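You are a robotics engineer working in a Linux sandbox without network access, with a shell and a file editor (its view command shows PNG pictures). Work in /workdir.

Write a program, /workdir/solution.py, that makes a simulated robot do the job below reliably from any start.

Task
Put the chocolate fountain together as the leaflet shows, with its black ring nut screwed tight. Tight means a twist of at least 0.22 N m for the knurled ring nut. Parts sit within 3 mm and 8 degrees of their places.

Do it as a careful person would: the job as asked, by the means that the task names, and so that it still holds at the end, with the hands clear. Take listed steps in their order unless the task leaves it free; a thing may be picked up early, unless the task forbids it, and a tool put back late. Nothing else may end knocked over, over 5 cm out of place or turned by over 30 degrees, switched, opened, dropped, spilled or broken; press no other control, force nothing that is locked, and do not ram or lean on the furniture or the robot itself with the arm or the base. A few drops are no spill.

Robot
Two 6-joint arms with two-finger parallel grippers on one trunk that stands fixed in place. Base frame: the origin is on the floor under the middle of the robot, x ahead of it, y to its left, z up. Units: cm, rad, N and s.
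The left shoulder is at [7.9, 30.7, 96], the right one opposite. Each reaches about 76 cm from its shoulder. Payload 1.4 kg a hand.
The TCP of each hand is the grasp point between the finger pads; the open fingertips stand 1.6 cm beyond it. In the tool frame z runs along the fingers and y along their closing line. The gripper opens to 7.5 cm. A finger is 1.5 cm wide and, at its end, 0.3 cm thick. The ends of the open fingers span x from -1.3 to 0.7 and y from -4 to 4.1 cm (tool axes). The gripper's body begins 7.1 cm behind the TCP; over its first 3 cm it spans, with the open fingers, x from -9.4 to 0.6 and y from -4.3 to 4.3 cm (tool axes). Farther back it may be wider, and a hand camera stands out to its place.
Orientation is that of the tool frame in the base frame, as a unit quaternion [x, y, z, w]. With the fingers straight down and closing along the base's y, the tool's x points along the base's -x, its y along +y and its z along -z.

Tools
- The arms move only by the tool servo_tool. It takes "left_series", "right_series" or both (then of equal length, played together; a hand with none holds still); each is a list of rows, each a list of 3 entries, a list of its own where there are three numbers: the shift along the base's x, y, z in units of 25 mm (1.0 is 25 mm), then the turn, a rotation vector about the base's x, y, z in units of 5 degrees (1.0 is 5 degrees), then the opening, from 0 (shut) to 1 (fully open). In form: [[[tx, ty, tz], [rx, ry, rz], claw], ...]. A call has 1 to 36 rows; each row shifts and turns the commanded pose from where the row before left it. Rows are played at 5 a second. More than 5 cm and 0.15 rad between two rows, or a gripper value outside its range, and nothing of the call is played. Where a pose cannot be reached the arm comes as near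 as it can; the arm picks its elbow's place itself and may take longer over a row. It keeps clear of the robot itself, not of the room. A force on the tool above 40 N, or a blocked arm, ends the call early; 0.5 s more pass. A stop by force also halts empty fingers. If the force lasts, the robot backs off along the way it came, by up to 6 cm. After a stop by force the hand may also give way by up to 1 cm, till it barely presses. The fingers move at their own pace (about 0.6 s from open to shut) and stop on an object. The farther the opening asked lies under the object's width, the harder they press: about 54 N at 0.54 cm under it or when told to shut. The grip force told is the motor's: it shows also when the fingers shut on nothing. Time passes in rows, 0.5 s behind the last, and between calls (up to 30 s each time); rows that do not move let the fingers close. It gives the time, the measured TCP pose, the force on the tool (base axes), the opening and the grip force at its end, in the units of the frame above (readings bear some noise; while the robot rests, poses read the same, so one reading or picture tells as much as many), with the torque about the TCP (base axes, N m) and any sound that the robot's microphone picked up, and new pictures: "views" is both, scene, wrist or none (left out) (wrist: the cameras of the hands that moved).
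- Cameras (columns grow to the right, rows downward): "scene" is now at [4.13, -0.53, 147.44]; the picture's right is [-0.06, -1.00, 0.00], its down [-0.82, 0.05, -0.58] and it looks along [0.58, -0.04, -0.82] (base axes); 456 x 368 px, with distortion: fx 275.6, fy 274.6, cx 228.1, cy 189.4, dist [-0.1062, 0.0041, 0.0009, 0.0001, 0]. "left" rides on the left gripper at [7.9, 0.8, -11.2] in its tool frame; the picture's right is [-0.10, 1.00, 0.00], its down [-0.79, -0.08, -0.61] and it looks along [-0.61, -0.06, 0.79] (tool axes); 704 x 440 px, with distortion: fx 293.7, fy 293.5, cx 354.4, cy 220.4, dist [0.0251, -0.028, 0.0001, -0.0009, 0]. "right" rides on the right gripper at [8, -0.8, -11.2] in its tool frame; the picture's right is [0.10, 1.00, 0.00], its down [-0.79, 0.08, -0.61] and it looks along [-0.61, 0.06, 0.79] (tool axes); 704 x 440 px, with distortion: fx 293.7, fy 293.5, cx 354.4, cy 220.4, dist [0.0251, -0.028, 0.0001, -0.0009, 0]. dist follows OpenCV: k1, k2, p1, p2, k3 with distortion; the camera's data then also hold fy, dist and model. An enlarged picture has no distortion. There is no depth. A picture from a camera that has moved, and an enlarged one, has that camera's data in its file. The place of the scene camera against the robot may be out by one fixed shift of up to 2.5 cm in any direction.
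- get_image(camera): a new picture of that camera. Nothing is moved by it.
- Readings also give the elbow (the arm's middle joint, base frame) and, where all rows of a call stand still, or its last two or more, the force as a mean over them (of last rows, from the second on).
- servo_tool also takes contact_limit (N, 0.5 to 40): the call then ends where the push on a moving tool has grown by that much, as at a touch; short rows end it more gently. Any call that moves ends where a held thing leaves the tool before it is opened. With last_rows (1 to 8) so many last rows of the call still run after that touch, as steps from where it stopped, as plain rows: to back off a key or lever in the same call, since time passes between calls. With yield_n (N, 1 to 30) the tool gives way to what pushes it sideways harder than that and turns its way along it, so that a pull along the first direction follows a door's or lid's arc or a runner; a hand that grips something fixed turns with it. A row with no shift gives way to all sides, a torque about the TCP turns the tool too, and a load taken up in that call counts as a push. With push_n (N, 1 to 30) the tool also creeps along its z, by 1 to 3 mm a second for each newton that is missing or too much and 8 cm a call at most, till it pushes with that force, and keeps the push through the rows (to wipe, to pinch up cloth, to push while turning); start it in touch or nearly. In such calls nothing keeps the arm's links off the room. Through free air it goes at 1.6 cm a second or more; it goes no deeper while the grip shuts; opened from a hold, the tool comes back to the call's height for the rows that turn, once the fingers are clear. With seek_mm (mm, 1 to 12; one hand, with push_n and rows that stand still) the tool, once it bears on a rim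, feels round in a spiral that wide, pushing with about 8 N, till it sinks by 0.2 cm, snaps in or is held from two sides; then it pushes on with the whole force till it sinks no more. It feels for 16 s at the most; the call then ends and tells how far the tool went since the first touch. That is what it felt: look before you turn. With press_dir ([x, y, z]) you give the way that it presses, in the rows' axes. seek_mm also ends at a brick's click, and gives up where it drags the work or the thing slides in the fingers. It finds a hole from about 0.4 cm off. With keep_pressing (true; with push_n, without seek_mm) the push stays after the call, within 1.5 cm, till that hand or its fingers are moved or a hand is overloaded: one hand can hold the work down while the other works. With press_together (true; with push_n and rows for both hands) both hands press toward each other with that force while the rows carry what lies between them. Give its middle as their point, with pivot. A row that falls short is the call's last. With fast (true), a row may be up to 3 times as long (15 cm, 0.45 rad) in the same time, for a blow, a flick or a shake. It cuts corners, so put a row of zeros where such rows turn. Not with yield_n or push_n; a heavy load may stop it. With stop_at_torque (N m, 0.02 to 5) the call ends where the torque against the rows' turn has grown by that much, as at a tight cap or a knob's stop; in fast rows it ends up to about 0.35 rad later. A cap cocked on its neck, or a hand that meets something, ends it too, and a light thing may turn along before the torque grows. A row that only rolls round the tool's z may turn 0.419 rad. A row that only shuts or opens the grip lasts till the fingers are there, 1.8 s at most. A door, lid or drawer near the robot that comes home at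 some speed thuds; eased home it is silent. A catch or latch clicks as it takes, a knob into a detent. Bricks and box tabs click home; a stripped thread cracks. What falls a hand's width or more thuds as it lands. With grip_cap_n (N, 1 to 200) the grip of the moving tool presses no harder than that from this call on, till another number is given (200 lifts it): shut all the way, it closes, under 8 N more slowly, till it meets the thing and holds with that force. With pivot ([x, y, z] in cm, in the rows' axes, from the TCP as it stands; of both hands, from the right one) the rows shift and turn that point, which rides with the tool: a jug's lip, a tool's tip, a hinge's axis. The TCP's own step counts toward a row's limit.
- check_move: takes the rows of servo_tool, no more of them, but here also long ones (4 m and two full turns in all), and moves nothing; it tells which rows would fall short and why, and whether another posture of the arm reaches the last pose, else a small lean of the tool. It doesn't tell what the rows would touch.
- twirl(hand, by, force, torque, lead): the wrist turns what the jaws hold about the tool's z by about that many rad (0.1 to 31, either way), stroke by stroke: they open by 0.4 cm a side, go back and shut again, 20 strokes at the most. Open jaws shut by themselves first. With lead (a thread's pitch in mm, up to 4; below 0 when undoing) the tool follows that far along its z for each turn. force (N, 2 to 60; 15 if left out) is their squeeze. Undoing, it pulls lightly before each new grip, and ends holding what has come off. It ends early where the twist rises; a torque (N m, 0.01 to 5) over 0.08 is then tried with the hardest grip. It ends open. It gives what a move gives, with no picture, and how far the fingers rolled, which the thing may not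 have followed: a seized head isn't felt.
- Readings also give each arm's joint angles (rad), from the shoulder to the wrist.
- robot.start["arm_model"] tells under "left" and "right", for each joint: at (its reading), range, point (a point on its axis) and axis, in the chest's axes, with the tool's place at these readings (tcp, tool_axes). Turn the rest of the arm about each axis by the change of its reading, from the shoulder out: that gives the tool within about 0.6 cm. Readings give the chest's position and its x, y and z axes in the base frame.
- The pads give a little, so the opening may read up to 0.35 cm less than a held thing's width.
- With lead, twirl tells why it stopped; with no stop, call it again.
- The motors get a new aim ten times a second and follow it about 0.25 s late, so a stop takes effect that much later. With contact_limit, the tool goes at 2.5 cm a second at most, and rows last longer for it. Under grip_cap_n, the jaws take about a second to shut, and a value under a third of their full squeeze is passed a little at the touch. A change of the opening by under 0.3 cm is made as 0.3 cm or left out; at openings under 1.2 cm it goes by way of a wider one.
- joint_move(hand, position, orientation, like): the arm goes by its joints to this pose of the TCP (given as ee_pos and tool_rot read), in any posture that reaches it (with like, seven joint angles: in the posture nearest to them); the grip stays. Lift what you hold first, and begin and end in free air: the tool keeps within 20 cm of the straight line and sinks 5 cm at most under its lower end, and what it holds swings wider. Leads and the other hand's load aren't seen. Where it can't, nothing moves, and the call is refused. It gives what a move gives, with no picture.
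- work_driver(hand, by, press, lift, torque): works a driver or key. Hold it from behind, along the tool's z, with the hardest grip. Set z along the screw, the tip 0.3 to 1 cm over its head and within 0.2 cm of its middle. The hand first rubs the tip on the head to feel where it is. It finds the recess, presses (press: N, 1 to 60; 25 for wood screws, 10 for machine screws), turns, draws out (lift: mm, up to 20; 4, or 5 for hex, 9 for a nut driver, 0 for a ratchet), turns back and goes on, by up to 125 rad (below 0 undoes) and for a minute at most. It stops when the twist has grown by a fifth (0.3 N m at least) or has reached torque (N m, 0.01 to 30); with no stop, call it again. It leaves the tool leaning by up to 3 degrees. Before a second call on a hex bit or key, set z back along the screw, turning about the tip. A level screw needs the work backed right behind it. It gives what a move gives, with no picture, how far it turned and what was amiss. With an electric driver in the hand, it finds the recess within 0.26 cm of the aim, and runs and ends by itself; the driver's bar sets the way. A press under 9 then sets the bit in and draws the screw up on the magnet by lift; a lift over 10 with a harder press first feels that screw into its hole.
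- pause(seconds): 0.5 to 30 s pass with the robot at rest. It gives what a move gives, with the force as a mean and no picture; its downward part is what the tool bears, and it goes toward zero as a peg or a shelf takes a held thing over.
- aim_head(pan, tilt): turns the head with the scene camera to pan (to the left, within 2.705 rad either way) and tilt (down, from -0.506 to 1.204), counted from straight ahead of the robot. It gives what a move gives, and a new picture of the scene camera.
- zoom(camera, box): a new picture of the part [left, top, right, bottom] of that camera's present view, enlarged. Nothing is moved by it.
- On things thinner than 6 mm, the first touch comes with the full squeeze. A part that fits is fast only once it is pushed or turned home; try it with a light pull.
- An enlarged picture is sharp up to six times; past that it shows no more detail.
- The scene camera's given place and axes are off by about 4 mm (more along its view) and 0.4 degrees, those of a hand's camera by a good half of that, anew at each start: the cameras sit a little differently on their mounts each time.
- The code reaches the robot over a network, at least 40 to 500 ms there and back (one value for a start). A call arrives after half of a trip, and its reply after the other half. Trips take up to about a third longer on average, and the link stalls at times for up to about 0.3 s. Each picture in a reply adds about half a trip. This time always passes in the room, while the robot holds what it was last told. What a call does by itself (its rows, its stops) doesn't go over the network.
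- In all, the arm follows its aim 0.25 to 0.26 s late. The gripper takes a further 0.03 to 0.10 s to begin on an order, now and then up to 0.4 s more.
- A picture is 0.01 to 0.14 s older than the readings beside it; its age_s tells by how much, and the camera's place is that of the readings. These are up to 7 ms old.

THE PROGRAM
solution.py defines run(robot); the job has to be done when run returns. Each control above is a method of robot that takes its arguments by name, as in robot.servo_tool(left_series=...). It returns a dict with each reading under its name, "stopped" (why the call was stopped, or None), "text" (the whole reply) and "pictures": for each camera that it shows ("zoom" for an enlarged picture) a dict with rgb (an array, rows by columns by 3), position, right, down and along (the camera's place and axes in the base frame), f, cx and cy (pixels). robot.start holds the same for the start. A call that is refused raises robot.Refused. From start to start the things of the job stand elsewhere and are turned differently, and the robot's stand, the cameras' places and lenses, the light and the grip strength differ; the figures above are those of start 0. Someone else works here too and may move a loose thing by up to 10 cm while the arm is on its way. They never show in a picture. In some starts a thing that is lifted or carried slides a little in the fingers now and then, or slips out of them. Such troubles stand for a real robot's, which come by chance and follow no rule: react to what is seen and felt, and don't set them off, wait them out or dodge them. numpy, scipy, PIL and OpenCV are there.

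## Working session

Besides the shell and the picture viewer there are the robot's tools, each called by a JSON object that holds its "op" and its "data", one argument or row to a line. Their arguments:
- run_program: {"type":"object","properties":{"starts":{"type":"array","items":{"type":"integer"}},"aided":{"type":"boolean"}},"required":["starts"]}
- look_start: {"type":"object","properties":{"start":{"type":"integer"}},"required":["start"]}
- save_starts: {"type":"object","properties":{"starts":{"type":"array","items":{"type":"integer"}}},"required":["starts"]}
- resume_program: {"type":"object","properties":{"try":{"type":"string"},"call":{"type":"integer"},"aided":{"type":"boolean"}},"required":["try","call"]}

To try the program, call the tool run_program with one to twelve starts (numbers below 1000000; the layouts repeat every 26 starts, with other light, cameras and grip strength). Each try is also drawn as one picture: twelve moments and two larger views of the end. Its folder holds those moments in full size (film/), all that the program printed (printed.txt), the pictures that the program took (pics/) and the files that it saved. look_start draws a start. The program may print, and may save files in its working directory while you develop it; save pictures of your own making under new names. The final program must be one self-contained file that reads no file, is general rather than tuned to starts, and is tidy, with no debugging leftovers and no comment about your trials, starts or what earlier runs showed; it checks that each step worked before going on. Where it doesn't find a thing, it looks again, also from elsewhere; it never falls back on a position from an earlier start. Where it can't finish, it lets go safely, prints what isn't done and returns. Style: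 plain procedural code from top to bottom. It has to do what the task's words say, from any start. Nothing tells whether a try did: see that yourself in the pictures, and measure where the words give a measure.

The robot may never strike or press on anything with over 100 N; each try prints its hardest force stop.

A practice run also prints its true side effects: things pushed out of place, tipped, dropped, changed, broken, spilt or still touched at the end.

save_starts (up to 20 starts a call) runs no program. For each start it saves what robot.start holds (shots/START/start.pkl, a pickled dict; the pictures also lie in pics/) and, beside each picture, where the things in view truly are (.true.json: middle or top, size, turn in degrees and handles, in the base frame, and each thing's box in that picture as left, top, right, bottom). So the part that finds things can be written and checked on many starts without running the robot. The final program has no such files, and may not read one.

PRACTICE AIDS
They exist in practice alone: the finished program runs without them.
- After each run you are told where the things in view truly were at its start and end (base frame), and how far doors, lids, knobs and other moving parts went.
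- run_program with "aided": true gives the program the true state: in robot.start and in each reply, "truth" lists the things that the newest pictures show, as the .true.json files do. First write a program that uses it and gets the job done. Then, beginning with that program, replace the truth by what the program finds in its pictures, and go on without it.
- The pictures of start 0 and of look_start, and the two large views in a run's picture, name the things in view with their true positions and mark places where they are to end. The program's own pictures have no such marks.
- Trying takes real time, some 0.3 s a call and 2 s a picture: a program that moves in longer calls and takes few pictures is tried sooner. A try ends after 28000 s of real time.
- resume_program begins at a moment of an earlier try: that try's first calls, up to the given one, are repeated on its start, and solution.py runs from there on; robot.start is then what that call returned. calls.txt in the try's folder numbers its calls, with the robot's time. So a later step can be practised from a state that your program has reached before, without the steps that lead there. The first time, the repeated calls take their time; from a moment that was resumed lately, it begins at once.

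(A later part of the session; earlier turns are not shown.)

{"op": "run_program", "data": {
  "starts": [0,1,2,3,4,5,6,7,8,9,10,11],
  "aided": true
}}

```text
start 0: the program ran to its end; ended at 1220 s after 780 calls; force stops 0; side effects: none; picture: runs/046_start0/film.png
truly, at the start (base frame, cm): fountain base middle [45.9, -1.3, 78.3], turned -111.0 degrees; fountain basin middle [59.4, 28.8, 76.7], turned -88.0 degrees; fountain auger middle [57.4, -37.9, 82.8], turned -86.0 degrees; fountain column middle [77.2, -35.1, 82.1], turned -124.0 degrees; large fountain tier middle [63.4, -21.5, 77.1], turned -3.0 degrees; medium fountain tier middle [44.2, -26.1, 77.1], turned 12.0 degrees; small fountain tier middle [40.4, -41.6, 76.8], turned 161.0 degrees; fountain crown middle [44.8, 37.3, 76.6], turned 21.0 degrees; knurled ring nut middle [40.1, 20.8, 75.8], turned 113.0 degrees; green peg board middle [55.4, -30.5, 75.3], turned -86.0 degrees; green draining board middle [54.6, 28.7, 74.5], turned -88.0 degrees
truly, at the end (base frame, cm): fountain base middle [45.8, -1.1, 78.3], turned -112.0 degrees; fountain basin middle [46.0, -1.3, 81.9], turned -130.0 degrees; fountain auger middle [46.1, -1.3, 88.0], turned 8.0 degrees; fountain column middle [46.1, -1.2, 88.3], turned -84.0 degrees; large fountain tier middle [46.1, -1.2, 86.5], turned 36.0 degrees; medium fountain tier middle [46.2, -1.3, 89.7], turned 31.0 degrees; small fountain tier middle [46.1, -1.2, 92.9], turned -97.0 degrees; fountain crown middle [46.1, -1.3, 96.6], turned -30.0 degrees; knurled ring nut middle [46.1, -1.2, 81.4], turned 120.0 degrees
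DROP basin row 8 of 17 at [57. 17.] height 11.1 t 90
basin: dropped for the test
   94 TROUBLE 
nut: the nut is not to be seen in its seat
  274 TROUBLE 
DROP crown row 15 of 25 at [50. 22.] height 23.4 t 1112
crown: dropped for the test
 1116 TROUBLE 
 1218 FINAL basin -0.02 nut -0.00 auger 0.01 colum 0.02 large -0.01 mediu -0.04 small -0.03 crown -0.00
The fountain is together and its nut is tight.
sim 1218 s, looks 216

start 1: the program ran to its end; ended at 1273 s after 710 calls; force stops 0; side effects: none; picture: runs/046_start1/film.png
truly, at the start (base frame, cm): fountain base middle [49.4, 19.4, 78.3], turned 3.0 degrees; fountain basin middle [49.3, 44.7, 76.7], turned -85.0 degrees; fountain auger middle [45.6, -19.6, 82.8], turned -96.0 degrees; fountain column middle [62.5, -13.4, 82.1], turned 155.0 degrees; large fountain tier middle [53.2, -0.3, 77.1], turned 2.0 degrees; medium fountain tier middle [34.2, -2.6, 77.1], turned -38.0 degrees; small fountain tier middle [33.4, -21.1, 77.1], turned -101.0 degrees; fountain crown middle [31.5, 54.5, 76.6], turned 167.0 degrees; knurled ring nut middle [34.3, 33.0, 75.8], turned 13.0 degrees; green peg board middle [44.8, -12.0, 75.3], turned -96.0 degrees; green draining board middle [44.5, 44.4, 74.5], turned -85.0 degrees
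truly, at the end (base frame, cm): fountain base middle [49.3, 19.5, 78.3], turned 1.0 degrees; fountain basin middle [49.3, 19.7, 81.9], turned -129.0 degrees; fountain auger middle [49.3, 19.7, 88.0], turned -57.0 degrees; fountain column middle [49.3, 19.7, 88.3], turned -172.0 degrees; large fountain tier middle [49.3, 19.7, 86.5], turned 21.0 degrees; medium fountain tier middle [49.3, 19.7, 89.7], turned 10.0 degrees; small fountain tier middle [49.3, 19.8, 92.9], turned -66.0 degrees; fountain crown middle [49.3, 19.7, 96.6], turned 87.0 degrees; knurled ring nut middle [49.3, 19.8, 81.4], turned 0.0 degrees; green draining board middle [44.5, 44.4, 74.5], turned -85.0 degrees
DROP basin row 3 of 14 at [49. 44.] height 8.8 t 111
basin: dropped for the test
  114 TROUBLE 
DROP small tier row 11 of 31 at [ 34. -20.] height 27.5 t 1063
small tier: dropped for the test
 1067 TROUBLE 
 1270 FINAL basin 0.00 nut 0.01 auger 0.02 colum 0.03 large -0.02 mediu -0.06 small -0.05 crown -0.01
The fountain is together and its nut is tight.
sim 1270 s, looks 201

start 2: the program ran to its end; ended at 1273 s after 767 calls; force stops 0; side effects: none; picture: runs/046_start2/film.png
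truly, at the start (base frame, cm): fountain base middle [49.0, 10.1, 78.3], turned -61.0 degrees; fountain basin middle [59.9, 36.3, 76.7], turned 28.0 degrees; fountain auger middle [56.8, -29.0, 82.8], turned -94.0 degrees; fountain column middle [70.3, -24.3, 83.1], turned -175.0 degrees; large fountain tier middle [66.7, -12.5, 77.1], turned -94.0 degrees; medium fountain tier middle [46.2, -9.8, 77.1], turned 85.0 degrees; small fountain tier middle [39.3, -28.4, 76.9], turned 146.0 degrees; fountain crown middle [40.7, 44.9, 76.6], turned -126.0 degrees; knurled ring nut middle [43.4, 33.1, 75.8], turned 77.0 degrees; green peg board middle [55.8, -21.4, 75.3], turned -94.0 degrees; green draining board middle [56.3, 39.7, 74.5], turned -79.0 degrees
truly, at the end (base frame, cm): fountain base middle [49.0, 10.0, 78.3], turned -62.0 degrees; fountain basin middle [49.2, 10.1, 81.9], turned 18.0 degrees; fountain auger middle [49.2, 10.1, 88.0], turned -62.0 degrees; fountain column middle [49.2, 10.1, 88.3], turned -135.0 degrees; large fountain tier middle [49.2, 10.1, 86.5], turned -77.0 degrees; medium fountain tier middle [49.3, 10.1, 89.7], turned 106.0 degrees; small fountain tier middle [49.3, 10.1, 92.9], turned -151.0 degrees; fountain crown middle [49.2, 10.0, 96.6], turned -174.0 degrees; knurled ring nut middle [49.2, 10.1, 81.4], turned 41.0 degrees
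basin: the left arm was stopped: stopped in row 7 (left hand): the held thing left the tool; the commanded pose is now the measured one
  105 TROUBLE 
DROP nut row 7 of 18 at [45. 31.] height 16.7 t 242
nut: dropped for the test
  245 TROUBLE 
DROP crown row 7 of 24 at [41. 45.] height 17.8 t 1164
crown: dropped for the test
 1167 TROUBLE 
 1270 FINAL basin -0.01 nut 0.02 auger 0.02 colum 0.04 large -0.03 mediu -0.06 small -0.06 crown -0.03
The fountain is together and its nut is tight.
sim 1270 s, looks 212

start 3: the program ran to its end; ended at 1846 s after 1105 calls; force stops 0; side effects: none; picture: runs/046_start3/film.png
truly, at the start (base frame, cm): fountain base middle [34.5, 7.3, 78.3], turned 117.0 degrees; fountain basin middle [46.7, 31.0, 76.7], turned -63.0 degrees; fountain auger middle [43.2, -34.1, 82.8], turned -96.0 degrees; fountain column middle [57.7, -7.3, 82.1], turned -168.0 degrees; large fountain tier middle [54.5, -27.6, 77.1], turned 166.0 degrees; medium fountain tier middle [28.0, -15.3, 76.8], turned 11.0 degrees; small fountain tier middle [31.4, -32.7, 77.1], turned 95.0 degrees; fountain crown middle [29.2, 46.9, 76.1], turned 29.0 degrees; knurled ring nut middle [26.9, 26.3, 75.8], turned 129.0 degrees; green peg board middle [42.4, -26.5, 75.3], turned -96.0 degrees; green draining board middle [41.1, 32.5, 74.5], turned -90.0 degrees
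truly, at the end (base frame, cm): fountain base middle [34.5, 7.3, 78.3], turned 117.0 degrees; fountain basin middle [34.2, 7.2, 81.9], turned -104.0 degrees; fountain auger middle [34.2, 7.2, 88.0], turned -5.0 degrees; fountain column middle [34.3, 7.1, 88.3], turned -142.0 degrees; large fountain tier middle [34.3, 7.2, 86.5], turned -142.0 degrees; medium fountain tier middle [34.3, 7.1, 89.7], turned 115.0 degrees; small fountain tier middle [34.3, 7.2, 92.9], turned 110.0 degrees; fountain crown middle [19.5, -7.0, 6.2], turned 6.0 degrees; knurled ring nut middle [34.3, 7.2, 81.4], turned 153.0 degrees
DROP large tier row 4 of 33 at [ 54. -29.] height 12.4 t 813
large tier: dropped for the test
  816 TROUBLE 
small tier: the right camera does not find the small tier
 1070 TROUBLE 
DROP crown row 11 of 31 at [31. 44.] height 23.0 t 1243
crown: dropped for the test
 1247 TROUBLE 
crown: no hand can bring the crown to its seat
 1381 TROUBLE 
crown: the left camera does not find the crown
 1446 TROUBLE 
crown: the left camera does not find the crown
 1516 TROUBLE 
crown: no hand can bring the crown to its seat
 1652 TROUBLE 
crown: the left camera does not find the crown
 1704 TROUBLE 
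crown: no hand can bring the crown to its seat
 1785 TROUBLE 
crown: no hand can bring the crown to its seat
 1785 TROUBLE 
Stopped, giving up on the crown. Not done: put the crown on, check the finished fountain
sim 1785 s, looks 428

start 4: the program ran to its end; ended at 938 s after 582 calls; force stops 0; side effects: none; picture: runs/046_start4/film.png
truly, at the start (base frame, cm): fountain base middle [41.1, -2.2, 78.3], turned -104.0 degrees; fountain basin middle [44.8, 19.2, 76.7], turned -95.0 degrees; fountain auger middle [41.7, -34.8, 82.8], turned -92.0 degrees; fountain column middle [60.9, -34.2, 82.1], turned -152.0 degrees; large fountain tier middle [52.9, -21.1, 77.1], turned -110.0 degrees; medium fountain tier middle [27.1, -21.7, 77.1], turned 145.0 degrees; small fountain tier middle [30.4, -40.4, 76.9], turned 125.0 degrees; fountain crown middle [29.9, 39.3, 76.6], turned -125.0 degrees; knurled ring nut middle [25.9, 17.6, 75.4], turned 43.0 degrees; green draining board middle [42.5, 27.5, 74.5], turned -95.0 degrees; green peg board middle [40.5, -27.3, 75.3], turned -92.0 degrees
truly, at the end (base frame, cm): fountain base middle [41.8, -5.6, 78.3], turned -138.0 degrees; fountain basin middle [42.0, -5.8, 81.9], turned -142.0 degrees; fountain auger middle [41.7, -34.8, 82.8], turned -92.0 degrees; fountain column middle [60.9, -34.2, 82.1], turned -152.0 degrees; large fountain tier middle [52.9, -21.1, 77.1], turned -110.0 degrees; medium fountain tier middle [27.1, -21.7, 77.1], turned 145.0 degrees; small fountain tier middle [30.4, -40.4, 76.9], turned 125.0 degrees; fountain crown middle [29.9, 39.3, 76.6], turned -125.0 degrees; knurled ring nut middle [42.0, -5.8, 81.5], turned -119.0 degrees
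nut: the nut does not come tight
  554 TROUBLE 
nut: the nut does not come tight
  761 TROUBLE 
nut: the right camera does not find the nut
  791 TROUBLE 
nut: the right camera does not find the nut
  819 TROUBLE 
nut: the right camera does not find the nut
  846 TROUBLE 
nut: the right camera does not find the nut
  874 TROUBLE 
nut: the right camera does not find the nut
  902 TROUBLE 
nut: the right camera does not find the nut
  930 TROUBLE 
Stopped, giving up on the nut. Not done: screw the nut tight, put the auger on, put the column on, put the large tier on, put the medium tier on, put the small tier on, put the crown on, check the finished fountain
sim 938 s, looks 197

start 5: the program ran to its end; ended at 1473 s after 936 calls; force stops 0; side effects: none; picture: runs/046_start5/film.png
truly, at the start (base frame, cm): fountain base middle [36.4, 16.0, 78.3], turned 84.0 degrees; fountain basin middle [46.9, 46.3, 76.7], turned -11.0 degrees; fountain auger middle [42.6, -20.0, 82.8], turned -90.0 degrees; fountain column middle [59.0, -7.0, 82.1], turned 106.0 degrees; large fountain tier middle [48.6, -7.5, 77.1], turned -90.0 degrees; medium fountain tier middle [28.9, 0.7, 76.8], turned 78.0 degrees; small fountain tier middle [33.5, -23.2, 77.1], turned -78.0 degrees; fountain crown middle [24.8, 49.8, 76.2], turned 84.0 degrees; knurled ring nut middle [27.4, 36.2, 75.7], turned -172.0 degrees; green peg board middle [41.1, -12.5, 75.3], turned -90.0 degrees; green draining board middle [42.2, 42.7, 74.5], turned -84.0 degrees
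truly, at the end (base frame, cm): fountain base middle [36.2, 16.4, 78.3], turned 80.0 degrees; fountain basin middle [36.0, 16.4, 81.9], turned -60.0 degrees; fountain auger middle [35.9, 16.4, 88.0], turned 20.0 degrees; fountain column middle [35.9, 16.4, 88.3], turned 131.0 degrees; large fountain tier middle [36.0, 16.5, 86.5], turned -61.0 degrees; medium fountain tier middle [35.9, 16.5, 89.7], turned 72.0 degrees; small fountain tier middle [36.0, 16.4, 92.9], turned -39.0 degrees; fountain crown middle [41.6, 48.7, 76.6], turned 97.0 degrees; knurled ring nut middle [35.9, 16.4, 81.4], turned -6.0 degrees; green draining board middle [42.2, 42.7, 74.5], turned -84.0 degrees
DROP auger row 9 of 21 at [44. -9.] height 13.2 t 506
auger: dropped for the test
  509 TROUBLE 
medium tier: the right arm was stopped: stopped in row 5 (right hand): the held thing left the tool; the commanded pose is now the measured one
  863 TROUBLE 
medium tier: no free way for the right arm
  931 TROUBLE 
DROP crown row 9 of 22 at [31. 52.] height 7.1 t 1156
crown: dropped for the test
 1159 TROUBLE 
crown: no hand can bring the crown to its seat
 1201 TROUBLE 
crown: no hand can bring the crown to its seat
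 1201 TROUBLE 
crown: no hand can bring the crown to its seat
 1201 TROUBLE 
crown: no hand can bring the crown to its seat
 1201 TROUBLE 
crown: no hand can bring the crown to its seat
 1201 TROUBLE 
crown: no hand can bring the crown to its seat
 1201 TROUBLE 
crown: no hand can bring the crown to its seat
 1201 TROUBLE 
Stopped, giving up on the crown. Not done: put the crown on, check the finished fountain
sim 1201 s, looks 276

start 6: the program ran to its end; ended at 1008 s after 540 calls; force stops 0; side effects: none; picture: runs/046_start6/film.png
truly, at the start (base frame, cm): fountain base middle [40.2, -1.5, 78.3], turned -61.0 degrees; fountain basin middle [51.2, 32.5, 76.7], turned 137.0 degrees; fountain auger middle [47.6, -35.0, 82.8], turned -90.0 degrees; fountain column middle [74.2, -27.6, 82.1], turned 49.0 degrees; large fountain tier middle [62.0, -14.2, 76.7], turned 90.0 degrees; medium fountain tier middle [46.6, -19.3, 77.1], turned -173.0 degrees; small fountain tier middle [40.3, -31.1, 77.1], turned 87.0 degrees; fountain crown middle [33.3, 32.5, 76.6], turned -161.0 degrees; knurled ring nut middle [32.5, 16.8, 75.4], turned -30.0 degrees; green peg board middle [46.1, -27.5, 75.3], turned -90.0 degrees; green draining board middle [46.5, 30.2, 74.5], turned -87.0 degrees
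truly, at the end (base frame, cm): fountain base middle [40.3, -1.5, 78.3], turned -62.0 degrees; fountain basin middle [40.5, -1.4, 81.9], turned 93.0 degrees; fountain auger middle [40.6, -1.4, 88.0], turned -3.0 degrees; fountain column middle [69.1, -38.4, 75.9], turned -114.0 degrees; large fountain tier middle [62.0, -14.2, 76.7], turned 90.0 degrees; medium fountain tier middle [46.6, -19.3, 77.1], turned -173.0 degrees; small fountain tier middle [40.3, -31.1, 77.1], turned 87.0 degrees; fountain crown middle [33.3, 32.5, 76.6], turned -161.0 degrees; knurled ring nut middle [40.6, -1.4, 81.4], turned -56.0 degrees
DROP column row 15 of 31 at [ 63. -28.] height 22.2 t 622
column: dropped for the test
  625 TROUBLE 
column: no hand can bring the column to its seat
  678 TROUBLE 
column: no hand can bring the column to its seat
  678 TROUBLE 
column: no hand can bring the column to its seat
  678 TROUBLE 
column: no hand can bring the column to its seat
  678 TROUBLE 
column: no hand can bring the column to its seat
  678 TROUBLE 
column: no hand can bring the column to its seat
  678 TROUBLE 
column: no hand can bring the column to its seat
  678 TROUBLE 
Stopped, giving up on the column. Not done: put the column on, put the large tier on, put the medium tier on, put the small tier on, put the crown on, check the finished fountain
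sim 678 s, looks 167

start 7: the program ran to its end; ended at 1370 s after 959 calls; force stops 0; side effects: none; picture: runs/046_start7/film.png
truly, at the start (base frame, cm): fountain base middle [50.3, 20.3, 78.3], turned -14.0 degrees; fountain basin middle [59.5, 47.0, 76.7], turned -169.0 degrees; fountain auger middle [56.1, -13.1, 82.8], turned -87.0 degrees; fountain column middle [64.6, -12.7, 83.1], turned -87.0 degrees; large fountain tier middle [66.2, -0.9, 77.1], turned -150.0 degrees; medium fountain tier middle [40.1, 2.3, 77.0], turned -119.0 degrees; small fountain tier middle [41.1, -11.1, 77.1], turned 101.0 degrees; fountain crown middle [39.7, 61.5, 76.1], turned 50.0 degrees; knurled ring nut middle [41.2, 40.1, 75.8], turned -50.0 degrees; green peg board middle [54.3, -5.7, 75.3], turned -87.0 degrees; green draining board middle [54.1, 48.6, 74.5], turned -83.0 degrees
truly, at the end (base frame, cm): fountain base middle [50.0, 21.2, 78.3], turned -23.0 degrees; fountain basin middle [50.0, 21.5, 81.9], turned 150.0 degrees; fountain auger middle [50.1, 21.5, 88.0], turned -27.0 degrees; fountain column middle [50.1, 21.5, 88.3], turned -89.0 degrees; large fountain tier middle [50.2, 21.5, 86.5], turned -134.0 degrees; medium fountain tier middle [50.2, 21.4, 89.7], turned -135.0 degrees; small fountain tier middle [50.2, 21.4, 92.9], turned 137.0 degrees; fountain crown middle [50.1, 21.5, 96.6], turned -16.0 degrees; knurled ring nut middle [50.1, 21.5, 81.4], turned -91.0 degrees
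basin: the left arm was stopped: stopped in row 7 (left hand): the held thing left the tool; the commanded pose is now the measured one
   90 TROUBLE 
basin: the left camera does not find the basin
  148 TROUBLE 
DROP auger row 8 of 20 at [58. -4.] height 13.5 t 666
auger: dropped for the test
  670 TROUBLE 
DROP medium tier row 15 of 25 at [45.  9.] height 26.9 t 978
medium tier: dropped for the test
  981 TROUBLE 
medium tier: no free way for the left arm
 1047 TROUBLE 
medium tier: no free way for the left arm
 1047 TROUBLE 
medium tier: the base is not to be seen
 1062 TROUBLE 
medium tier: the left arm was stopped: stopped in row 5 (left hand): the held thing left the tool; the commanded pose is now the measured one
 1074 TROUBLE 
medium tier: the left arm was stopped: stopped in row 5 (left hand): the held thing left the tool; the commanded pose is now the measured one
 1133 TROUBLE 
 1369 FINAL basin 0.03 nut 0.01 auger 0.02 colum 0.05 large 0.00 mediu -0.06 small -0.06 crown -0.03
The fountain is together and its nut is tight.
sim 1369 s, looks 254

start 8: the program ran to its end; ended at 1315 s after 787 calls; force stops 0; side effects: none; picture: runs/046_start8/film.png
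truly, at the start (base frame, cm): fountain base middle [48.8, 6.4, 78.3], turned 88.0 degrees; fountain basin middle [53.3, 42.3, 76.7], turned -160.0 degrees; fountain auger middle [44.9, -28.9, 82.8], turned -88.0 degrees; fountain column middle [58.1, -29.0, 83.1], turned -109.0 degrees; large fountain tier middle [59.2, -10.2, 76.7], turned -94.0 degrees; medium fountain tier middle [31.4, -9.7, 76.9], turned -88.0 degrees; small fountain tier middle [37.0, -32.5, 77.1], turned -163.0 degrees; fountain crown middle [34.2, 44.4, 76.2], turned 160.0 degrees; knurled ring nut middle [30.3, 28.8, 75.6], turned 89.0 degrees; green peg board middle [43.1, -21.5, 75.3], turned -88.0 degrees; green draining board middle [47.9, 32.0, 74.5], turned -107.0 degrees
truly, at the end (base frame, cm): fountain base middle [48.9, 6.5, 78.3], turned 85.0 degrees; fountain basin middle [48.6, 6.5, 81.9], turned 150.0 degrees; fountain auger middle [48.6, 6.5, 88.0], turned -38.0 degrees; fountain column middle [48.6, 6.5, 88.3], turned 86.0 degrees; large fountain tier middle [48.7, 6.5, 86.5], turned -85.0 degrees; medium fountain tier middle [48.6, 6.6, 89.7], turned -131.0 degrees; small fountain tier middle [48.6, 6.5, 92.9], turned -162.0 degrees; fountain crown middle [48.6, 6.5, 96.6], turned 35.0 degrees; knurled ring nut middle [48.6, 6.5, 81.4], turned -46.0 degrees
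DROP column row 8 of 24 at [ 56. -30.] height 18.6 t 661
column: dropped for the test
  664 TROUBLE 
DROP large tier row 11 of 20 at [58. -9.] height 26.7 t 952
large tier: dropped for the test
  956 TROUBLE 
 1313 FINAL basin -0.01 nut 0.01 auger 0.02 colum 0.02 large -0.02 mediu -0.05 small -0.05 crown -0.02
The fountain is together and its nut is tight.
sim 1313 s, looks 213

start 9: the program ran to its end; ended at 1250 s after 803 calls; force stops 0; side effects: none; picture: runs/046_start9/film.png
truly, at the start (base frame, cm): fountain base middle [43.7, 11.8, 78.3], turned 37.0 degrees; fountain basin middle [46.6, 37.7, 76.7], turned -96.0 degrees; fountain auger middle [42.6, -25.0, 82.8], turned -90.0 degrees; fountain column middle [61.6, -18.0, 82.1], turned 99.0 degrees; large fountain tier middle [49.1, -8.4, 77.1], turned -14.0 degrees; medium fountain tier middle [34.3, -12.9, 77.1], turned 8.0 degrees; small fountain tier middle [27.1, -31.7, 76.7], turned 91.0 degrees; fountain crown middle [32.5, 50.8, 76.6], turned -52.0 degrees; knurled ring nut middle [25.0, 33.6, 75.5], turned -36.0 degrees; green peg board middle [41.1, -17.5, 75.3], turned -90.0 degrees; green draining board middle [41.8, 38.2, 74.5], turned -96.0 degrees; leaflet middle [71.3, 12.6, 87.3], turned -88.0 degrees
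truly, at the end (base frame, cm): fountain base middle [43.5, 11.9, 78.3], turned 33.0 degrees; fountain basin middle [43.4, 12.2, 81.9], turned -133.0 degrees; fountain auger middle [43.3, 12.2, 88.0], turned -26.0 degrees; fountain column middle [43.4, 12.2, 88.3], turned 147.0 degrees; large fountain tier middle [43.4, 12.2, 86.5], turned -21.0 degrees; medium fountain tier middle [43.4, 12.2, 89.7], turned 39.0 degrees; small fountain tier middle [43.4, 12.2, 92.9], turned -158.0 degrees; fountain crown middle [43.4, 12.1, 96.6], turned -134.0 degrees; knurled ring nut middle [43.3, 12.2, 81.4], turned 12.0 degrees; green draining board middle [41.8, 38.2, 74.5], turned -96.0 degrees
DROP large tier row 11 of 21 at [49. -6.] height 27.7 t 745
large tier: dropped for the test
  749 TROUBLE 
DROP medium tier row 8 of 24 at [ 35. -13.] height 22.2 t 904
medium tier: dropped for the test
  907 TROUBLE 
small tier: the small tier is not in the fingers as it should be
 1059 TROUBLE 
small tier: the left arm was stopped: stopped in row 5 (left hand): the held thing left the tool; the commanded pose is now the measured one
 1064 TROUBLE 
 1248 FINAL basin 0.01 nut 0.03 auger 0.02 colum 0.03 large -0.02 mediu -0.03 small -0.04 crown -0.01
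The fountain is together and its nut is tight.
sim 1248 s, looks 222

start 10: the program ran to its end; ended at 419 s after 330 calls; force stops 0; side effects: none; picture: runs/046_start10/film.png
truly, at the start (base frame, cm): fountain base middle [50.9, 17.5, 78.3], turned -14.0 degrees; fountain basin middle [55.0, 54.4, 76.7], turned -175.0 degrees; fountain auger middle [51.7, -18.2, 82.8], turned -90.0 degrees; fountain column middle [72.2, -20.7, 82.1], turned -91.0 degrees; large fountain tier middle [64.6, -2.4, 76.9], turned 47.0 degrees; medium fountain tier middle [38.9, -6.2, 77.1], turned -91.0 degrees; small fountain tier middle [35.5, -19.1, 77.1], turned 93.0 degrees; fountain crown middle [40.4, 43.6, 76.6], turned -144.0 degrees; knurled ring nut middle [57.2, 37.5, 75.8], turned 82.0 degrees; green peg board middle [50.2, -10.7, 75.3], turned -90.0 degrees; green draining board middle [51.2, 47.0, 74.5], turned -85.0 degrees
truly, at the end (base frame, cm): fountain base middle [50.9, 17.5, 78.3], turned -14.0 degrees; fountain basin middle [51.0, 17.7, 81.9], turned 143.0 degrees; fountain auger middle [51.7, -18.2, 82.8], turned -90.0 degrees; fountain column middle [72.2, -20.7, 82.1], turned -91.0 degrees; large fountain tier middle [64.6, -2.4, 76.9], turned 47.0 degrees; medium fountain tier middle [38.9, -6.2, 77.1], turned -91.0 degrees; small fountain tier middle [35.5, -19.1, 77.1], turned 93.0 degrees; fountain crown middle [40.4, 43.6, 76.6], turned -144.0 degrees; knurled ring nut middle [56.1, 30.6, 74.8], turned 74.0 degrees
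DROP nut row 9 of 17 at [57. 31.] height 16.0 t 147
nut: dropped for the test
  151 TROUBLE 
nut: no hand can bring the nut to its seat
  236 TROUBLE 
nut: the left camera does not find the nut
  273 TROUBLE 
nut: no hand can bring the nut to its seat
  317 TROUBLE 
nut: no hand can bring the nut to its seat
  317 TROUBLE 
nut: no hand can bring the nut to its seat
  317 TROUBLE 
nut: no hand can bring the nut to its seat
  317 TROUBLE 
nut: no hand can bring the nut to its seat
  317 TROUBLE 
Stopped, giving up on the nut. Not done: put the nut on, screw the nut tight, put the auger on, put the column on, put the large tier on, put the medium tier on, put the small tier on, put the crown on, check the finished fountain
sim 317 s, looks 107

start 11: the program ran to its end; ended at 1347 s after 795 calls; force stops 0; side effects: none; picture: runs/046_start11/film.png
truly, at the start (base frame, cm): fountain base middle [56.1, 13.6, 78.3], turned 92.0 degrees; fountain basin middle [57.9, 37.9, 76.7], turned 78.0 degrees; fountain auger middle [51.4, -19.8, 82.8], turned -90.0 degrees; fountain column middle [76.6, -18.3, 82.1], turned 100.0 degrees; large fountain tier middle [63.9, -7.4, 77.1], turned 16.0 degrees; medium fountain tier middle [37.4, -1.1, 76.9], turned 139.0 degrees; small fountain tier middle [42.4, -16.8, 77.1], turned 101.0 degrees; fountain crown middle [43.5, 55.8, 76.3], turned -141.0 degrees; knurled ring nut middle [38.1, 37.7, 75.8], turned 162.0 degrees; green draining board middle [50.2, 43.3, 74.5], turned -77.0 degrees; green peg board middle [49.9, -12.3, 75.3], turned -90.0 degrees
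truly, at the end (base frame, cm): fountain base middle [56.1, 13.6, 78.3], turned 90.0 degrees; fountain basin middle [55.9, 13.6, 81.9], turned 64.0 degrees; fountain auger middle [55.8, 13.6, 88.0], turned -31.0 degrees; fountain column middle [55.9, 13.6, 88.3], turned 127.0 degrees; large fountain tier middle [55.9, 13.6, 86.5], turned 31.0 degrees; medium fountain tier middle [55.8, 13.6, 89.7], turned 166.0 degrees; small fountain tier middle [55.9, 13.6, 92.9], turned 134.0 degrees; fountain crown middle [55.8, 13.6, 96.6], turned 154.0 degrees; knurled ring nut middle [55.8, 13.6, 81.4], turned 123.0 degrees
DROP column row 4 of 28 at [ 76. -18.] height 10.3 t 774
column: dropped for the test
  778 TROUBLE 
DROP medium tier row 5 of 24 at [38. -1.] height 12.7 t 1059
medium tier: dropped for the test
 1062 TROUBLE 
 1344 FINAL basin -0.02 nut -0.00 auger 0.03 colum 0.02 large -0.03 mediu -0.05 small -0.05 crown -0.02
The fountain is together and its nut is tight.
sim 1344 s, looks 205
```

```bash
cd /workdir && grep -v "^       " runs/046_start4/log.txt | grep -v "look" | awk '$1>140 && $1<800' | cut -c1-190 | head -150
```

```text
  154 grip 5.68 56.8
  155 in hand [-0.2  -0.22 -0.04] [-0.5 -0.3  0. ]
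  155 carry merit 1.31 heading -2.53
  155 travel left height 117 short 2.1 ends 1.0 4.1
  165 in hand [ 0.   -0.01 -0.02] [-0.2  0.1  0. ]
  165 off [ 0.02 -0.01  5.91]
  169    step [-0.05, -0.0, 4.12] 0.2deg [0.02, -0.45, 0.13]
  170    step [0.04, -0.1, 3.93] 0.4deg [0.45, -0.68, 0.55]
  171    step [0.04, -0.13, 3.7] 0.3deg [-1.29, 2.18, -0.25]
  173    step [-0.05, -0.02, 3.3] 0.3deg [1.19, -1.53, 0.07]
  174    step [0.02, -0.11, 3.01] 0.4deg [0.13, 0.44, 1.15]
  174 off [ 0.19 -0.01  3.04]
  176    step [0.07, 0.08, 2.56] 0.3deg [-0.7, 0.93, 0.42]
  177    step [0.06, 0.2, 2.01] 0.4deg [-2.05, 2.87, -0.13]
  178    step [0.07, 0.11, 1.87] 0.3deg [-0.61, 0.53, 1.61]
  180    step [0.08, 0.06, 1.67] 0.2deg [-0.19, 0.44, 1.19]
  181    step [0.03, 0.03, 0.92] 0.5deg [-0.66, -0.14, 0.69]
  182    step [0.05, 0.05, 0.88] 0.5deg [-1.47, -0.37, 3.34]
  183    step [0.03, 0.06, 0.89] 0.4deg [0.27, -1.6, 5.16]
  184 pressed 0.77 at 0.89  [-0.18, -0.61, -0.38]
  188 travel left height 89 short 0.2 ends 2.9 6.0
  197 SEATED nut [0.01 0.01 0.75] 0.4 deg
  197 SAVED 8
  197 travel right height 94 short -2.0 ends 6.0 6.0
  216 SCREW right tilt 0.14 range 2.26 -0.54
  231 shift [ 0.63 -0.2 ]
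  238 turn z 0.79 lean 0.3 h -0.528 [ 0.01 -0.    0.79] [0.34, 0.16, 0.34] [0.02, -0.07, 0.08] 5.66
  253 shift [ 0.55 -0.27]
  259 turn z 0.73 lean 0.3 h -0.530 [ 0.01 -0.01  0.73] [0.62, 0.36, 2.08] [-0.15, -0.09, 0.03] 5.52
  272 shift [ 0.57 -0.31]
  280 turn z 0.68 lean 0.3 h -0.521 [ 0.01 -0.01  0.68] [-0.33, -1.28, 0.42] [0.32, -0.33, 0.05] 5.64
  293 shift [ 0.43 -0.27]
  299 turn z 0.62 lean 0.2 h -0.522 [ 0.01 -0.01  0.62] [3.48, 2.69, 0.42] [-0.53, 0.34, 0.06] 5.68
  312 shift [ 0.47 -0.3 ]
  318 turn z 0.57 lean 0.2 h -0.516 [ 0.01 -0.01  0.57] [-2.68, -2.05, 1.42] [0.44, -0.67, 0.02] 5.54
  331 shift [ 0.48 -0.31]
  337 turn z 0.51 lean 0.2 h -0.516 [ 0.01 -0.01  0.51] [1.89, 0.72, 1.52] [-0.07, -0.05, 0.05] 5.64
  350 shift [ 0.38 -0.21]
  357 turn z 0.45 lean 0.2 h -0.525 [ 0.01 -0.01  0.45] [0.47, -0.52, 1.13] [0.21, -0.2, 0.08] 5.68
  370 shift [ 0.37 -0.2 ]
  376 turn z 0.39 lean 0.3 h -0.524 [ 0.01 -0.01  0.39] [1.68, 0.62, 0.77] [-0.13, 0.0, 0.08] 5.56
  389 shift [ 0.45 -0.31]
  396 turn z 0.33 lean 0.2 h -0.525 [ 0.01 -0.01  0.33] [1.77, 0.52, 0.85] [-0.42, 0.17, -0.02] 5.58
  411 shift [ 0.43 -0.3 ]
  417 turn z 0.28 lean 0.2 h -0.523 [ 0.01 -0.01  0.28] [0.15, -2.1, 2.11] [0.49, -0.33, 0.03] 5.68
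  431 shift [ 0.34 -0.23]
  434    move r 23 [ 0.34 -0.28  0.04] [ -16.3   -1.  -120.3] [-2.5, -2.9, 1.0] stopped in row 7 (right hand): the torque grew by the amount asked; the commanded pose is now the measured one
  434    TEXT stopped in row 7 (right hand): the torque grew by the amount asked; the commanded pose is now the measured one
  434 turn z 0.23 lean 0.2 h 1.578 [ 0.01 -0.01  0.23] [-2.5, -2.9, 1.0] [0.14, 0.16, -0.1] 5.56
  454 shift [0.32 0.04]
  458    move r 23 [ 0.28 -0.89  0.12] [ -14.    -0.5 -104.4] [-0.3, 0.4, -1.1] stopped in row 8 (right hand): the torque grew by the amount asked; the commanded pose is now the measured one
  458    TEXT stopped in row 8 (right hand): the torque grew by the amount asked; the commanded pose is now the measured one
  458 turn z 0.21 lean 0.3 h 1.299 [ 0.01 -0.01  0.21] [-0.3, 0.4, -1.1] [0.0, -0.17, -0.08] 5.56
  476 shift [0.33 0.07]
  479    move r 23 [ 0.33 -1.06  0.08] [ -16.7   -0.2 -131.7] [-0.1, 0.7, 0.1] stopped in row 5 (right hand): the torque grew by the amount asked; the commanded pose is now the measured one
  479    TEXT stopped in row 5 (right hand): the torque grew by the amount asked; the commanded pose is now the measured one
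  479 turn z 0.19 lean 0.3 h 1.776 [ 0.01 -0.01  0.19] [-0.1, 0.7, 0.1] [0.25, -0.39, -0.1] 5.56
  500 shift [0.26 0.15]
  503    move r 23 [ 0.37 -0.63  0.13] [ -17.2   -0.6 -130.6] [-0.9, 0.3, -0.4] stopped in row 5 (right hand): the torque grew by the amount asked; the commanded pose is now the measured one
  503    TEXT stopped in row 5 (right hand): the torque grew by the amount asked; the commanded pose is now the measured one
  503 turn z 0.19 lean 0.3 h 1.758 [ 0.01 -0.01  0.19] [-0.9, 0.3, -0.4] [0.05, -0.34, 0.01] 5.58
  522 shift [0.29 0.13]
  524    move r 23 [ 0.3  -0.39  0.13] [ -19.6   -1.1 -148.4] [0.6, 0.0, 0.2] stopped in row 3 (right hand): the torque grew by the amount asked; the commanded pose is now the measured one
  524    TEXT stopped in row 3 (right hand): the torque grew by the amount asked; the commanded pose is now the measured one
  524 turn z 0.18 lean 0.2 h 2.072 [ 0.01 -0.01  0.18] [0.6, 0.0, 0.2] [0.03, -0.22, -0.07] 5.6
  543 shift [0.26 0.15]
  545    move r 23 [ 0.37 -0.39  0.13] [ -19.2   -1.  -148.1] [1.4, 3.3, 2.2] stopped in row 4 (right hand): the torque grew by the amount asked; the commanded pose is now the measured one
  545    TEXT stopped in row 4 (right hand): the torque grew by the amount asked; the commanded pose is now the measured one
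  545 turn z 0.17 lean 0.2 h 2.064 [ 0.01 -0.01  0.17] [1.4, 3.3, 2.2] [-0.06, -0.07, -0.06] 5.62
  554 TROUBLE 
  558 travel right height 92 short -1.1 ends 3.2 6.0
  564 travel right height 99 short -2.0 ends 6.0 6.0
  572 travel right height 100 short -2.0 ends 6.0 6.0
  578 travel right height 94 short -2.0 ends 6.0 6.0
  593 SCREW right tilt 0.14 range 2.21 -0.59
  609 shift [ 0.47 -0.1 ]
  611    move r 23 [0.15 0.01 0.11] [ -19.8   -1.1 -151. ] [1.6, 2.5, -1.5] stopped in row 3 (right hand): the torque grew by the amount asked; the commanded pose is now the measured one
  611    TEXT stopped in row 3 (right hand): the torque grew by the amount asked; the commanded pose is now the measured one
  611 turn z 0.17 lean 0.3 h 2.069 [ 0.01 -0.01  0.17] [1.6, 2.5, -1.5] [-0.4, 0.26, -0.1] 5.68
  631 shift [0.29 0.14]
  633    move r 23 [ 0.35 -0.27  0.12] [ -19.9   -1.2 -154. ] [1.6, 0.3, 0.5] stopped in row 3 (right hand): the torque grew by the amount asked; the commanded pose is now the measured one
  633    TEXT stopped in row 3 (right hand): the torque grew by the amount asked; the commanded pose is now the measured one
  633 turn z 0.17 lean 0.2 h 2.121 [ 0.01 -0.01  0.17] [1.6, 0.3, 0.5] [-0.05, -0.02, -0.04] 5.58
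  652 shift [0.36 0.06]
  654    move r 23 [ 0.33 -0.32  0.08] [ -20.    -1.  -154.3] [-1.6, 0.4, 1.1] stopped in row 3 (right hand): the torque grew by the amount asked; the commanded pose is now the measured one
  654    TEXT stopped in row 3 (right hand): the torque grew by the amount asked; the commanded pose is now the measured one
  654 turn z 0.17 lean 0.2 h 2.126 [ 0.01 -0.01  0.17] [-1.6, 0.4, 1.1] [0.4, -0.61, -0.06] 5.56
  674 shift [0.34 0.06]
  676    move r 23 [ 0.31 -0.19  0.15] [ -19.3   -1.1 -149.5] [2.0, 2.3, 2.0] stopped in row 3 (right hand): the torque grew by the amount asked; the commanded pose is now the measured one
  676    TEXT stopped in row 3 (right hand): the torque grew by the amount asked; the commanded pose is now the measured one
  676 turn z 0.16 lean 0.2 h 2.041 [ 0.01 -0.01  0.16] [2.0, 2.3, 2.0] [-0.13, 0.12, -0.07] 5.64
  695 shift [0.27 0.17]
  699    move r 23 [ 0.32 -1.15  0.13] [ -15.    -0.  -119.1] [0.7, 0.4, -0.9] stopped in row 7 (right hand): the torque grew by the amount asked; the commanded pose is now the measured one
  699    TEXT stopped in row 7 (right hand): the torque grew by the amount asked; the commanded pose is now the measured one
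  699 turn z 0.16 lean 0.2 h 1.506 [ 0.01 -0.01  0.16] [0.7, 0.4, -0.9] [0.13, -0.37, -0.09] 5.68
  719 shift [0.27 0.12]
  722    move r 23 [ 0.37 -0.64  0.17] [ -16.4   -0.6 -124.7] [0.2, -0.2, -1.1] stopped in row 6 (right hand): the torque grew by the amount asked; the commanded pose is now the measured one
  722    TEXT stopped in row 6 (right hand): the torque grew by the amount asked; the commanded pose is now the measured one
  722 turn z 0.15 lean 0.2 h 1.608 [ 0.01 -0.01  0.15] [0.2, -0.2, -1.1] [-0.15, -0.2, -0.08] 5.56
  760 TWISTS [0.0, 0.08, 0.09, 0.09, 0.08, 0.14, 0.11, 0.11, 0.11, 0.11, 0.06, 0.11, 0.11, 0.12, 0.08, 0.1] push 0.7 [-2.17, -2.24, 2.08]
  761 TROUBLE 
  765 travel right height 92 short -1.2 ends 3.3 6.0
  771 travel right height 99 short -2.0 ends 6.0 6.0
  779 travel right height 99 short -2.0 ends 6.0 6.0
  784 travel right height 94 short -2.0 ends 6.0 6.0
  791 TROUBLE 
  793 travel right height 94 short -2.0 ends 6.0 6.0
  799 travel right height 99 short -2.0 ends 6.0 6.0
```

View /workdir/runs/046_start4/film.png

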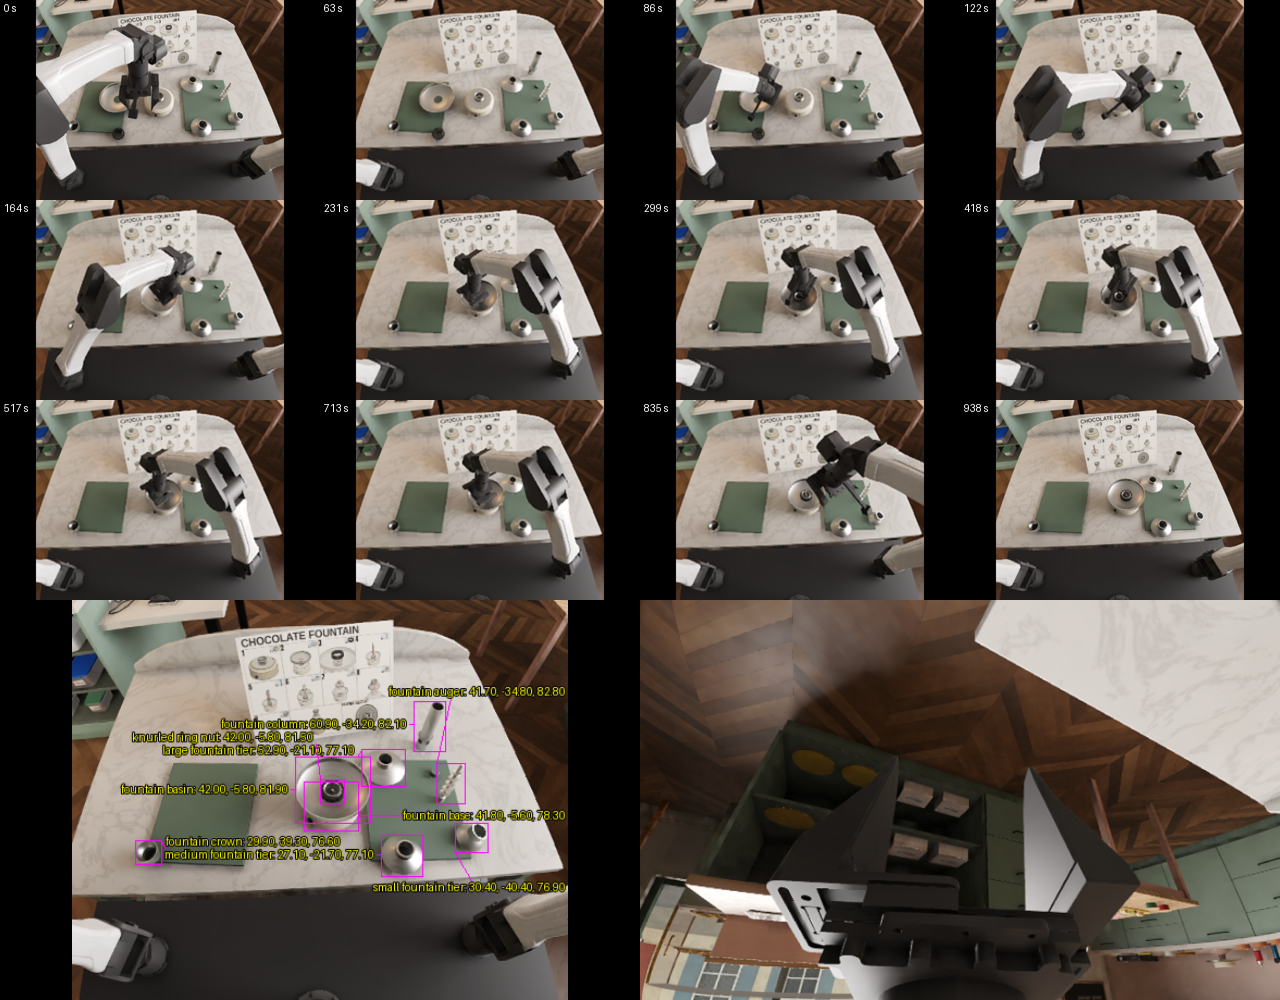

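```bash
cd /workdir && awk '/^ *[0-9]+ /{t=$1} t>375 && t<530' runs/046_start4/log.txt | grep -v TEXT | cut -c1-170 | head -120; awk '/^ *[0-9]+ /{t=$1} t>720 && t<800' runs/046_start4/log.txt | grep -v TEXT | cut -c1-170 | head -60
```

```text
  376 turn z 0.39 lean 0.3 h -0.524 [ 0.01 -0.01  0.39] [1.68, 0.62, 0.77] [-0.13, 0.0, 0.08] 5.56
  378 look 69 r: nut s0.64 n357 odd2.0 d0.50 0.6deg 
           base s0.54 n288 odd2.1 d0.09 0.5deg 
  385 look 70 r: nut s0.65 n357 odd2.1 d0.54 0.4deg 
           base s0.44 n297 odd1.8 d0.08 0.5deg 
  389 shift [ 0.45 -0.31]
  396 turn z 0.33 lean 0.2 h -0.525 [ 0.01 -0.01  0.33] [1.77, 0.52, 0.85] [-0.42, 0.17, -0.02] 5.58
  398 look 71 r: nut s0.60 n357 odd2.0 d0.51 0.5deg 
           base s0.51 n298 odd2.2 d0.07 0.5deg 
  405 look 72 r: nut s0.59 n356 odd2.0 d0.51 0.4deg 
           base s0.43 n291 odd1.8 d0.07 0.5deg 
  411 shift [ 0.43 -0.3 ]
  417 turn z 0.28 lean 0.2 h -0.523 [ 0.01 -0.01  0.28] [0.15, -2.1, 2.11] [0.49, -0.33, 0.03] 5.68
  420 look 73 r: nut s0.59 n351 odd1.7 d0.43 0.6deg 
           base s0.49 n301 odd2.1 d0.09 0.5deg 
  426 look 74 r: nut s0.63 n342 odd1.6 d0.40 0.5deg 
           base s0.45 n301 odd1.9 d0.10 0.5deg 
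  431 shift [ 0.34 -0.23]
  434    move r 23 [ 0.34 -0.28  0.04] [ -16.3   -1.  -120.3] [-2.5, -2.9, 1.0] stopped in row 7 (right hand): the torque grew by the amount asked; the commanded pose is 
  434 turn z 0.23 lean 0.2 h 1.578 [ 0.01 -0.01  0.23] [-2.5, -2.9, 1.0] [0.14, 0.16, -0.1] 5.56
  436 look 75 r: nut s0.65 n337 odd3.1 d0.63 0.4deg 
           base s0.45 n304 odd1.0 d0.07 0.2deg 
  439 look 76 r: nut s0.64 n324 odd1.7 d0.32 0.1deg 
           base s0.44 n307 odd1.2 d0.05 0.2deg 
  444 look 77 r: nut s0.65 n333 odd0.5 d0.04 0.1deg 
           base s0.45 n309 odd1.1 d0.07 0.1deg 
  448 look 78 r: nut s0.58 n305 odd1.6 d0.32 0.3deg 
           base s0.43 n295 odd1.8 d0.09 0.5deg 
  454 shift [0.32 0.04]
  458    move r 23 [ 0.28 -0.89  0.12] [ -14.    -0.5 -104.4] [-0.3, 0.4, -1.1] stopped in row 8 (right hand): the torque grew by the amount asked; the commanded pose is 
  458 turn z 0.21 lean 0.3 h 1.299 [ 0.01 -0.01  0.21] [-0.3, 0.4, -1.1] [0.0, -0.17, -0.08] 5.56
  460 look 79 r: nut s0.63 n326 odd2.2 d0.52 0.1deg 
           base s0.45 n303 odd1.0 d0.06 0.1deg 
  462 look 80 r: nut s0.63 n324 odd1.9 d0.29 0.1deg 
           base s0.46 n299 odd1.1 d0.06 0.1deg 
  468 look 81 r: nut s0.63 n323 odd0.5 d0.05 0.1deg 
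           base s0.45 n308 odd1.0 d0.06 0.1deg 
  471 look 82 r: nut s0.61 n305 odd1.6 d0.33 0.3deg 
           base s0.46 n292 odd1.7 d0.08 0.5deg 
  476 shift [0.33 0.07]
  479    move r 23 [ 0.33 -1.06  0.08] [ -16.7   -0.2 -131.7] [-0.1, 0.7, 0.1] stopped in row 5 (right hand): the torque grew by the amount asked; the commanded pose is n
  479 turn z 0.19 lean 0.3 h 1.776 [ 0.01 -0.01  0.19] [-0.1, 0.7, 0.1] [0.25, -0.39, -0.1] 5.56
  481 look 83 r: nut s0.65 n320 odd3.6 d0.64 0.3deg 
           base s0.43 n309 odd1.6 d0.09 0.5deg 
  484 look 84 r: nut s0.64 n325 odd1.6 d0.33 0.2deg 
           base s0.48 n303 odd1.2 d0.07 0.1deg 
  490 look 85 r: nut s0.63 n321 odd0.4 d0.04 0.1deg 
           base s0.47 n308 odd1.1 d0.06 0.1deg 
  494 look 86 r: nut s0.62 n302 odd1.4 d0.30 0.2deg 
           base s0.45 n290 odd1.8 d0.09 0.4deg 
  500 shift [0.26 0.15]
  503    move r 23 [ 0.37 -0.63  0.13] [ -17.2   -0.6 -130.6] [-0.9, 0.3, -0.4] stopped in row 5 (right hand): the torque grew by the amount asked; the commanded pose is 
  503 turn z 0.19 lean 0.3 h 1.758 [ 0.01 -0.01  0.19] [-0.9, 0.3, -0.4] [0.05, -0.34, 0.01] 5.58
  504 look 87 r: nut s0.65 n315 odd1.0 d0.18 0.3deg 
           base s0.42 n304 odd1.2 d0.09 0.3deg 
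  508 look 88 r: nut s0.64 n317 odd1.2 d0.23 0.2deg 
           base s0.46 n301 odd1.3 d0.06 0.2deg 
  513 look 89 r: nut s0.64 n318 odd0.4 d0.04 0.1deg 
           base s0.46 n307 odd1.2 d0.06 0.1deg 
  517 look 90 r: nut s0.62 n295 odd1.5 d0.32 0.1deg 
           base s0.47 n294 odd1.8 d0.10 0.5deg 
  522 shift [0.29 0.13]
  524    move r 23 [ 0.3  -0.39  0.13] [ -19.6   -1.1 -148.4] [0.6, 0.0, 0.2] stopped in row 3 (right hand): the torque grew by the amount asked; the commanded pose is no
  524 turn z 0.18 lean 0.2 h 2.072 [ 0.01 -0.01  0.18] [0.6, 0.0, 0.2] [0.03, -0.22, -0.07] 5.6
  526 look 91 r: nut s0.64 n318 odd0.6 d0.03 0.3deg 
           base s0.44 n300 odd1.4 d0.10 0.3deg 
  529 look 92 r: nut s0.66 n316 odd1.6 d0.33 0.3deg 
           base s0.47 n304 odd1.5 d0.08 0.2deg 
  722    move r 23 [ 0.37 -0.64  0.17] [ -16.4   -0.6 -124.7] [0.2, -0.2, -1.1] stopped in row 6 (right hand): the torque grew by the amount asked; the commanded pose is 
  722 turn z 0.15 lean 0.2 h 1.608 [ 0.01 -0.01  0.15] [0.2, -0.2, -1.1] [-0.15, -0.2, -0.08] 5.56
  724 look 130 r: nut s0.67 n309 odd1.0 d0.17 0.3deg 
           base s0.45 n297 odd1.1 d0.07 0.2deg 
  726 look 131 r: nut s0.65 n311 odd1.4 d0.26 0.1deg 
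           base s0.49 n302 odd1.2 d0.07 0.1deg 
  760 TWISTS [0.0, 0.08, 0.09, 0.09, 0.08, 0.14, 0.11, 0.11, 0.11, 0.11, 0.06, 0.11, 0.11, 0.12, 0.08, 0.1] push 0.7 [-2.17, -2.24, 2.08]
  761 TROUBLE 
  765 travel right height 92 short -1.2 ends 3.3 6.0
  771 look 132 s: nut s0.17 n138 odd0.0 d1.03 0.0deg REJECTED
           basin s0.79 n451 odd2.2 d1.00 0.1deg 
           base s0.57 n134 odd3.6 d0.12 0.1deg 
  771 look 133 s: auger s0.55 n262 odd0.1 d0.05 0.0deg 
  771 look 134 s: colum s0.61 n175 odd0.9 d0.54 0.1deg 
  771 look 135 s: large s0.64 n305 odd0.1 d0.07 0.0deg 
  771 look 136 s: mediu s0.70 n333 odd0.0 d0.01 0.0deg 
  771 look 137 s: small s0.49 n239 odd0.0 d0.01 0.0deg 
  771 look 138 s: crown s0.75 n187 odd0.0 d0.02 0.0deg 
  771 travel right height 99 short -2.0 ends 6.0 6.0
  779 look 139 r: basin s0.64 n314 odd0.5 d0.26 0.5deg 
           large s0.53 n151 odd0.3 d0.09 0.1deg 
           colum s0.42 n84 odd1.4 d0.29 0.2deg 
  779 travel right height 99 short -2.0 ends 6.0 6.0
  784 look 140 s: nut s0.19 n143 odd0.0 d0.08 0.2deg REJECTED
           basin s0.78 n445 odd0.3 d0.06 0.0deg 
           base s0.57 n137 odd3.3 d0.09 0.0deg 
  784 travel right height 94 short -2.0 ends 6.0 6.0
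  791 look 141 r: nut s0.15 n230 odd0.0 d0.53 0.3deg REJECTED
  791 look 142 r: nut s0.20 n233 odd0.0 d0.37 0.2deg REJECTED
  791 TROUBLE 
  793 travel right height 94 short -2.0 ends 6.0 6.0
  799 look 143 s: nut s0.20 n128 odd0.0 d0.36 0.9deg REJECTED
           basin s0.79 n443 odd0.1 d0.07 0.1deg 
           base s0.58 n127 odd2.8 d0.07 0.0deg 
  799 look 144 s: auger s0.55 n262 odd0.0 d0.02 0.0deg 
  799 look 145 s: colum s0.61 n175 odd0.8 d0.51 0.2deg 
  799 look 146 s: large s0.65 n305 odd0.2 d0.10 0.0deg 
  799 look 147 s: mediu s0.70 n333 odd0.0 d0.01 0.0deg 
  799 look 148 s: small s0.50 n239 odd0.0 d0.00 0.0deg 
  799 look 149 s: crown s0.74 n187 odd0.0 d0.01 0.1deg 
  799 travel right height 99 short -2.0 ends 6.0 6.0
```

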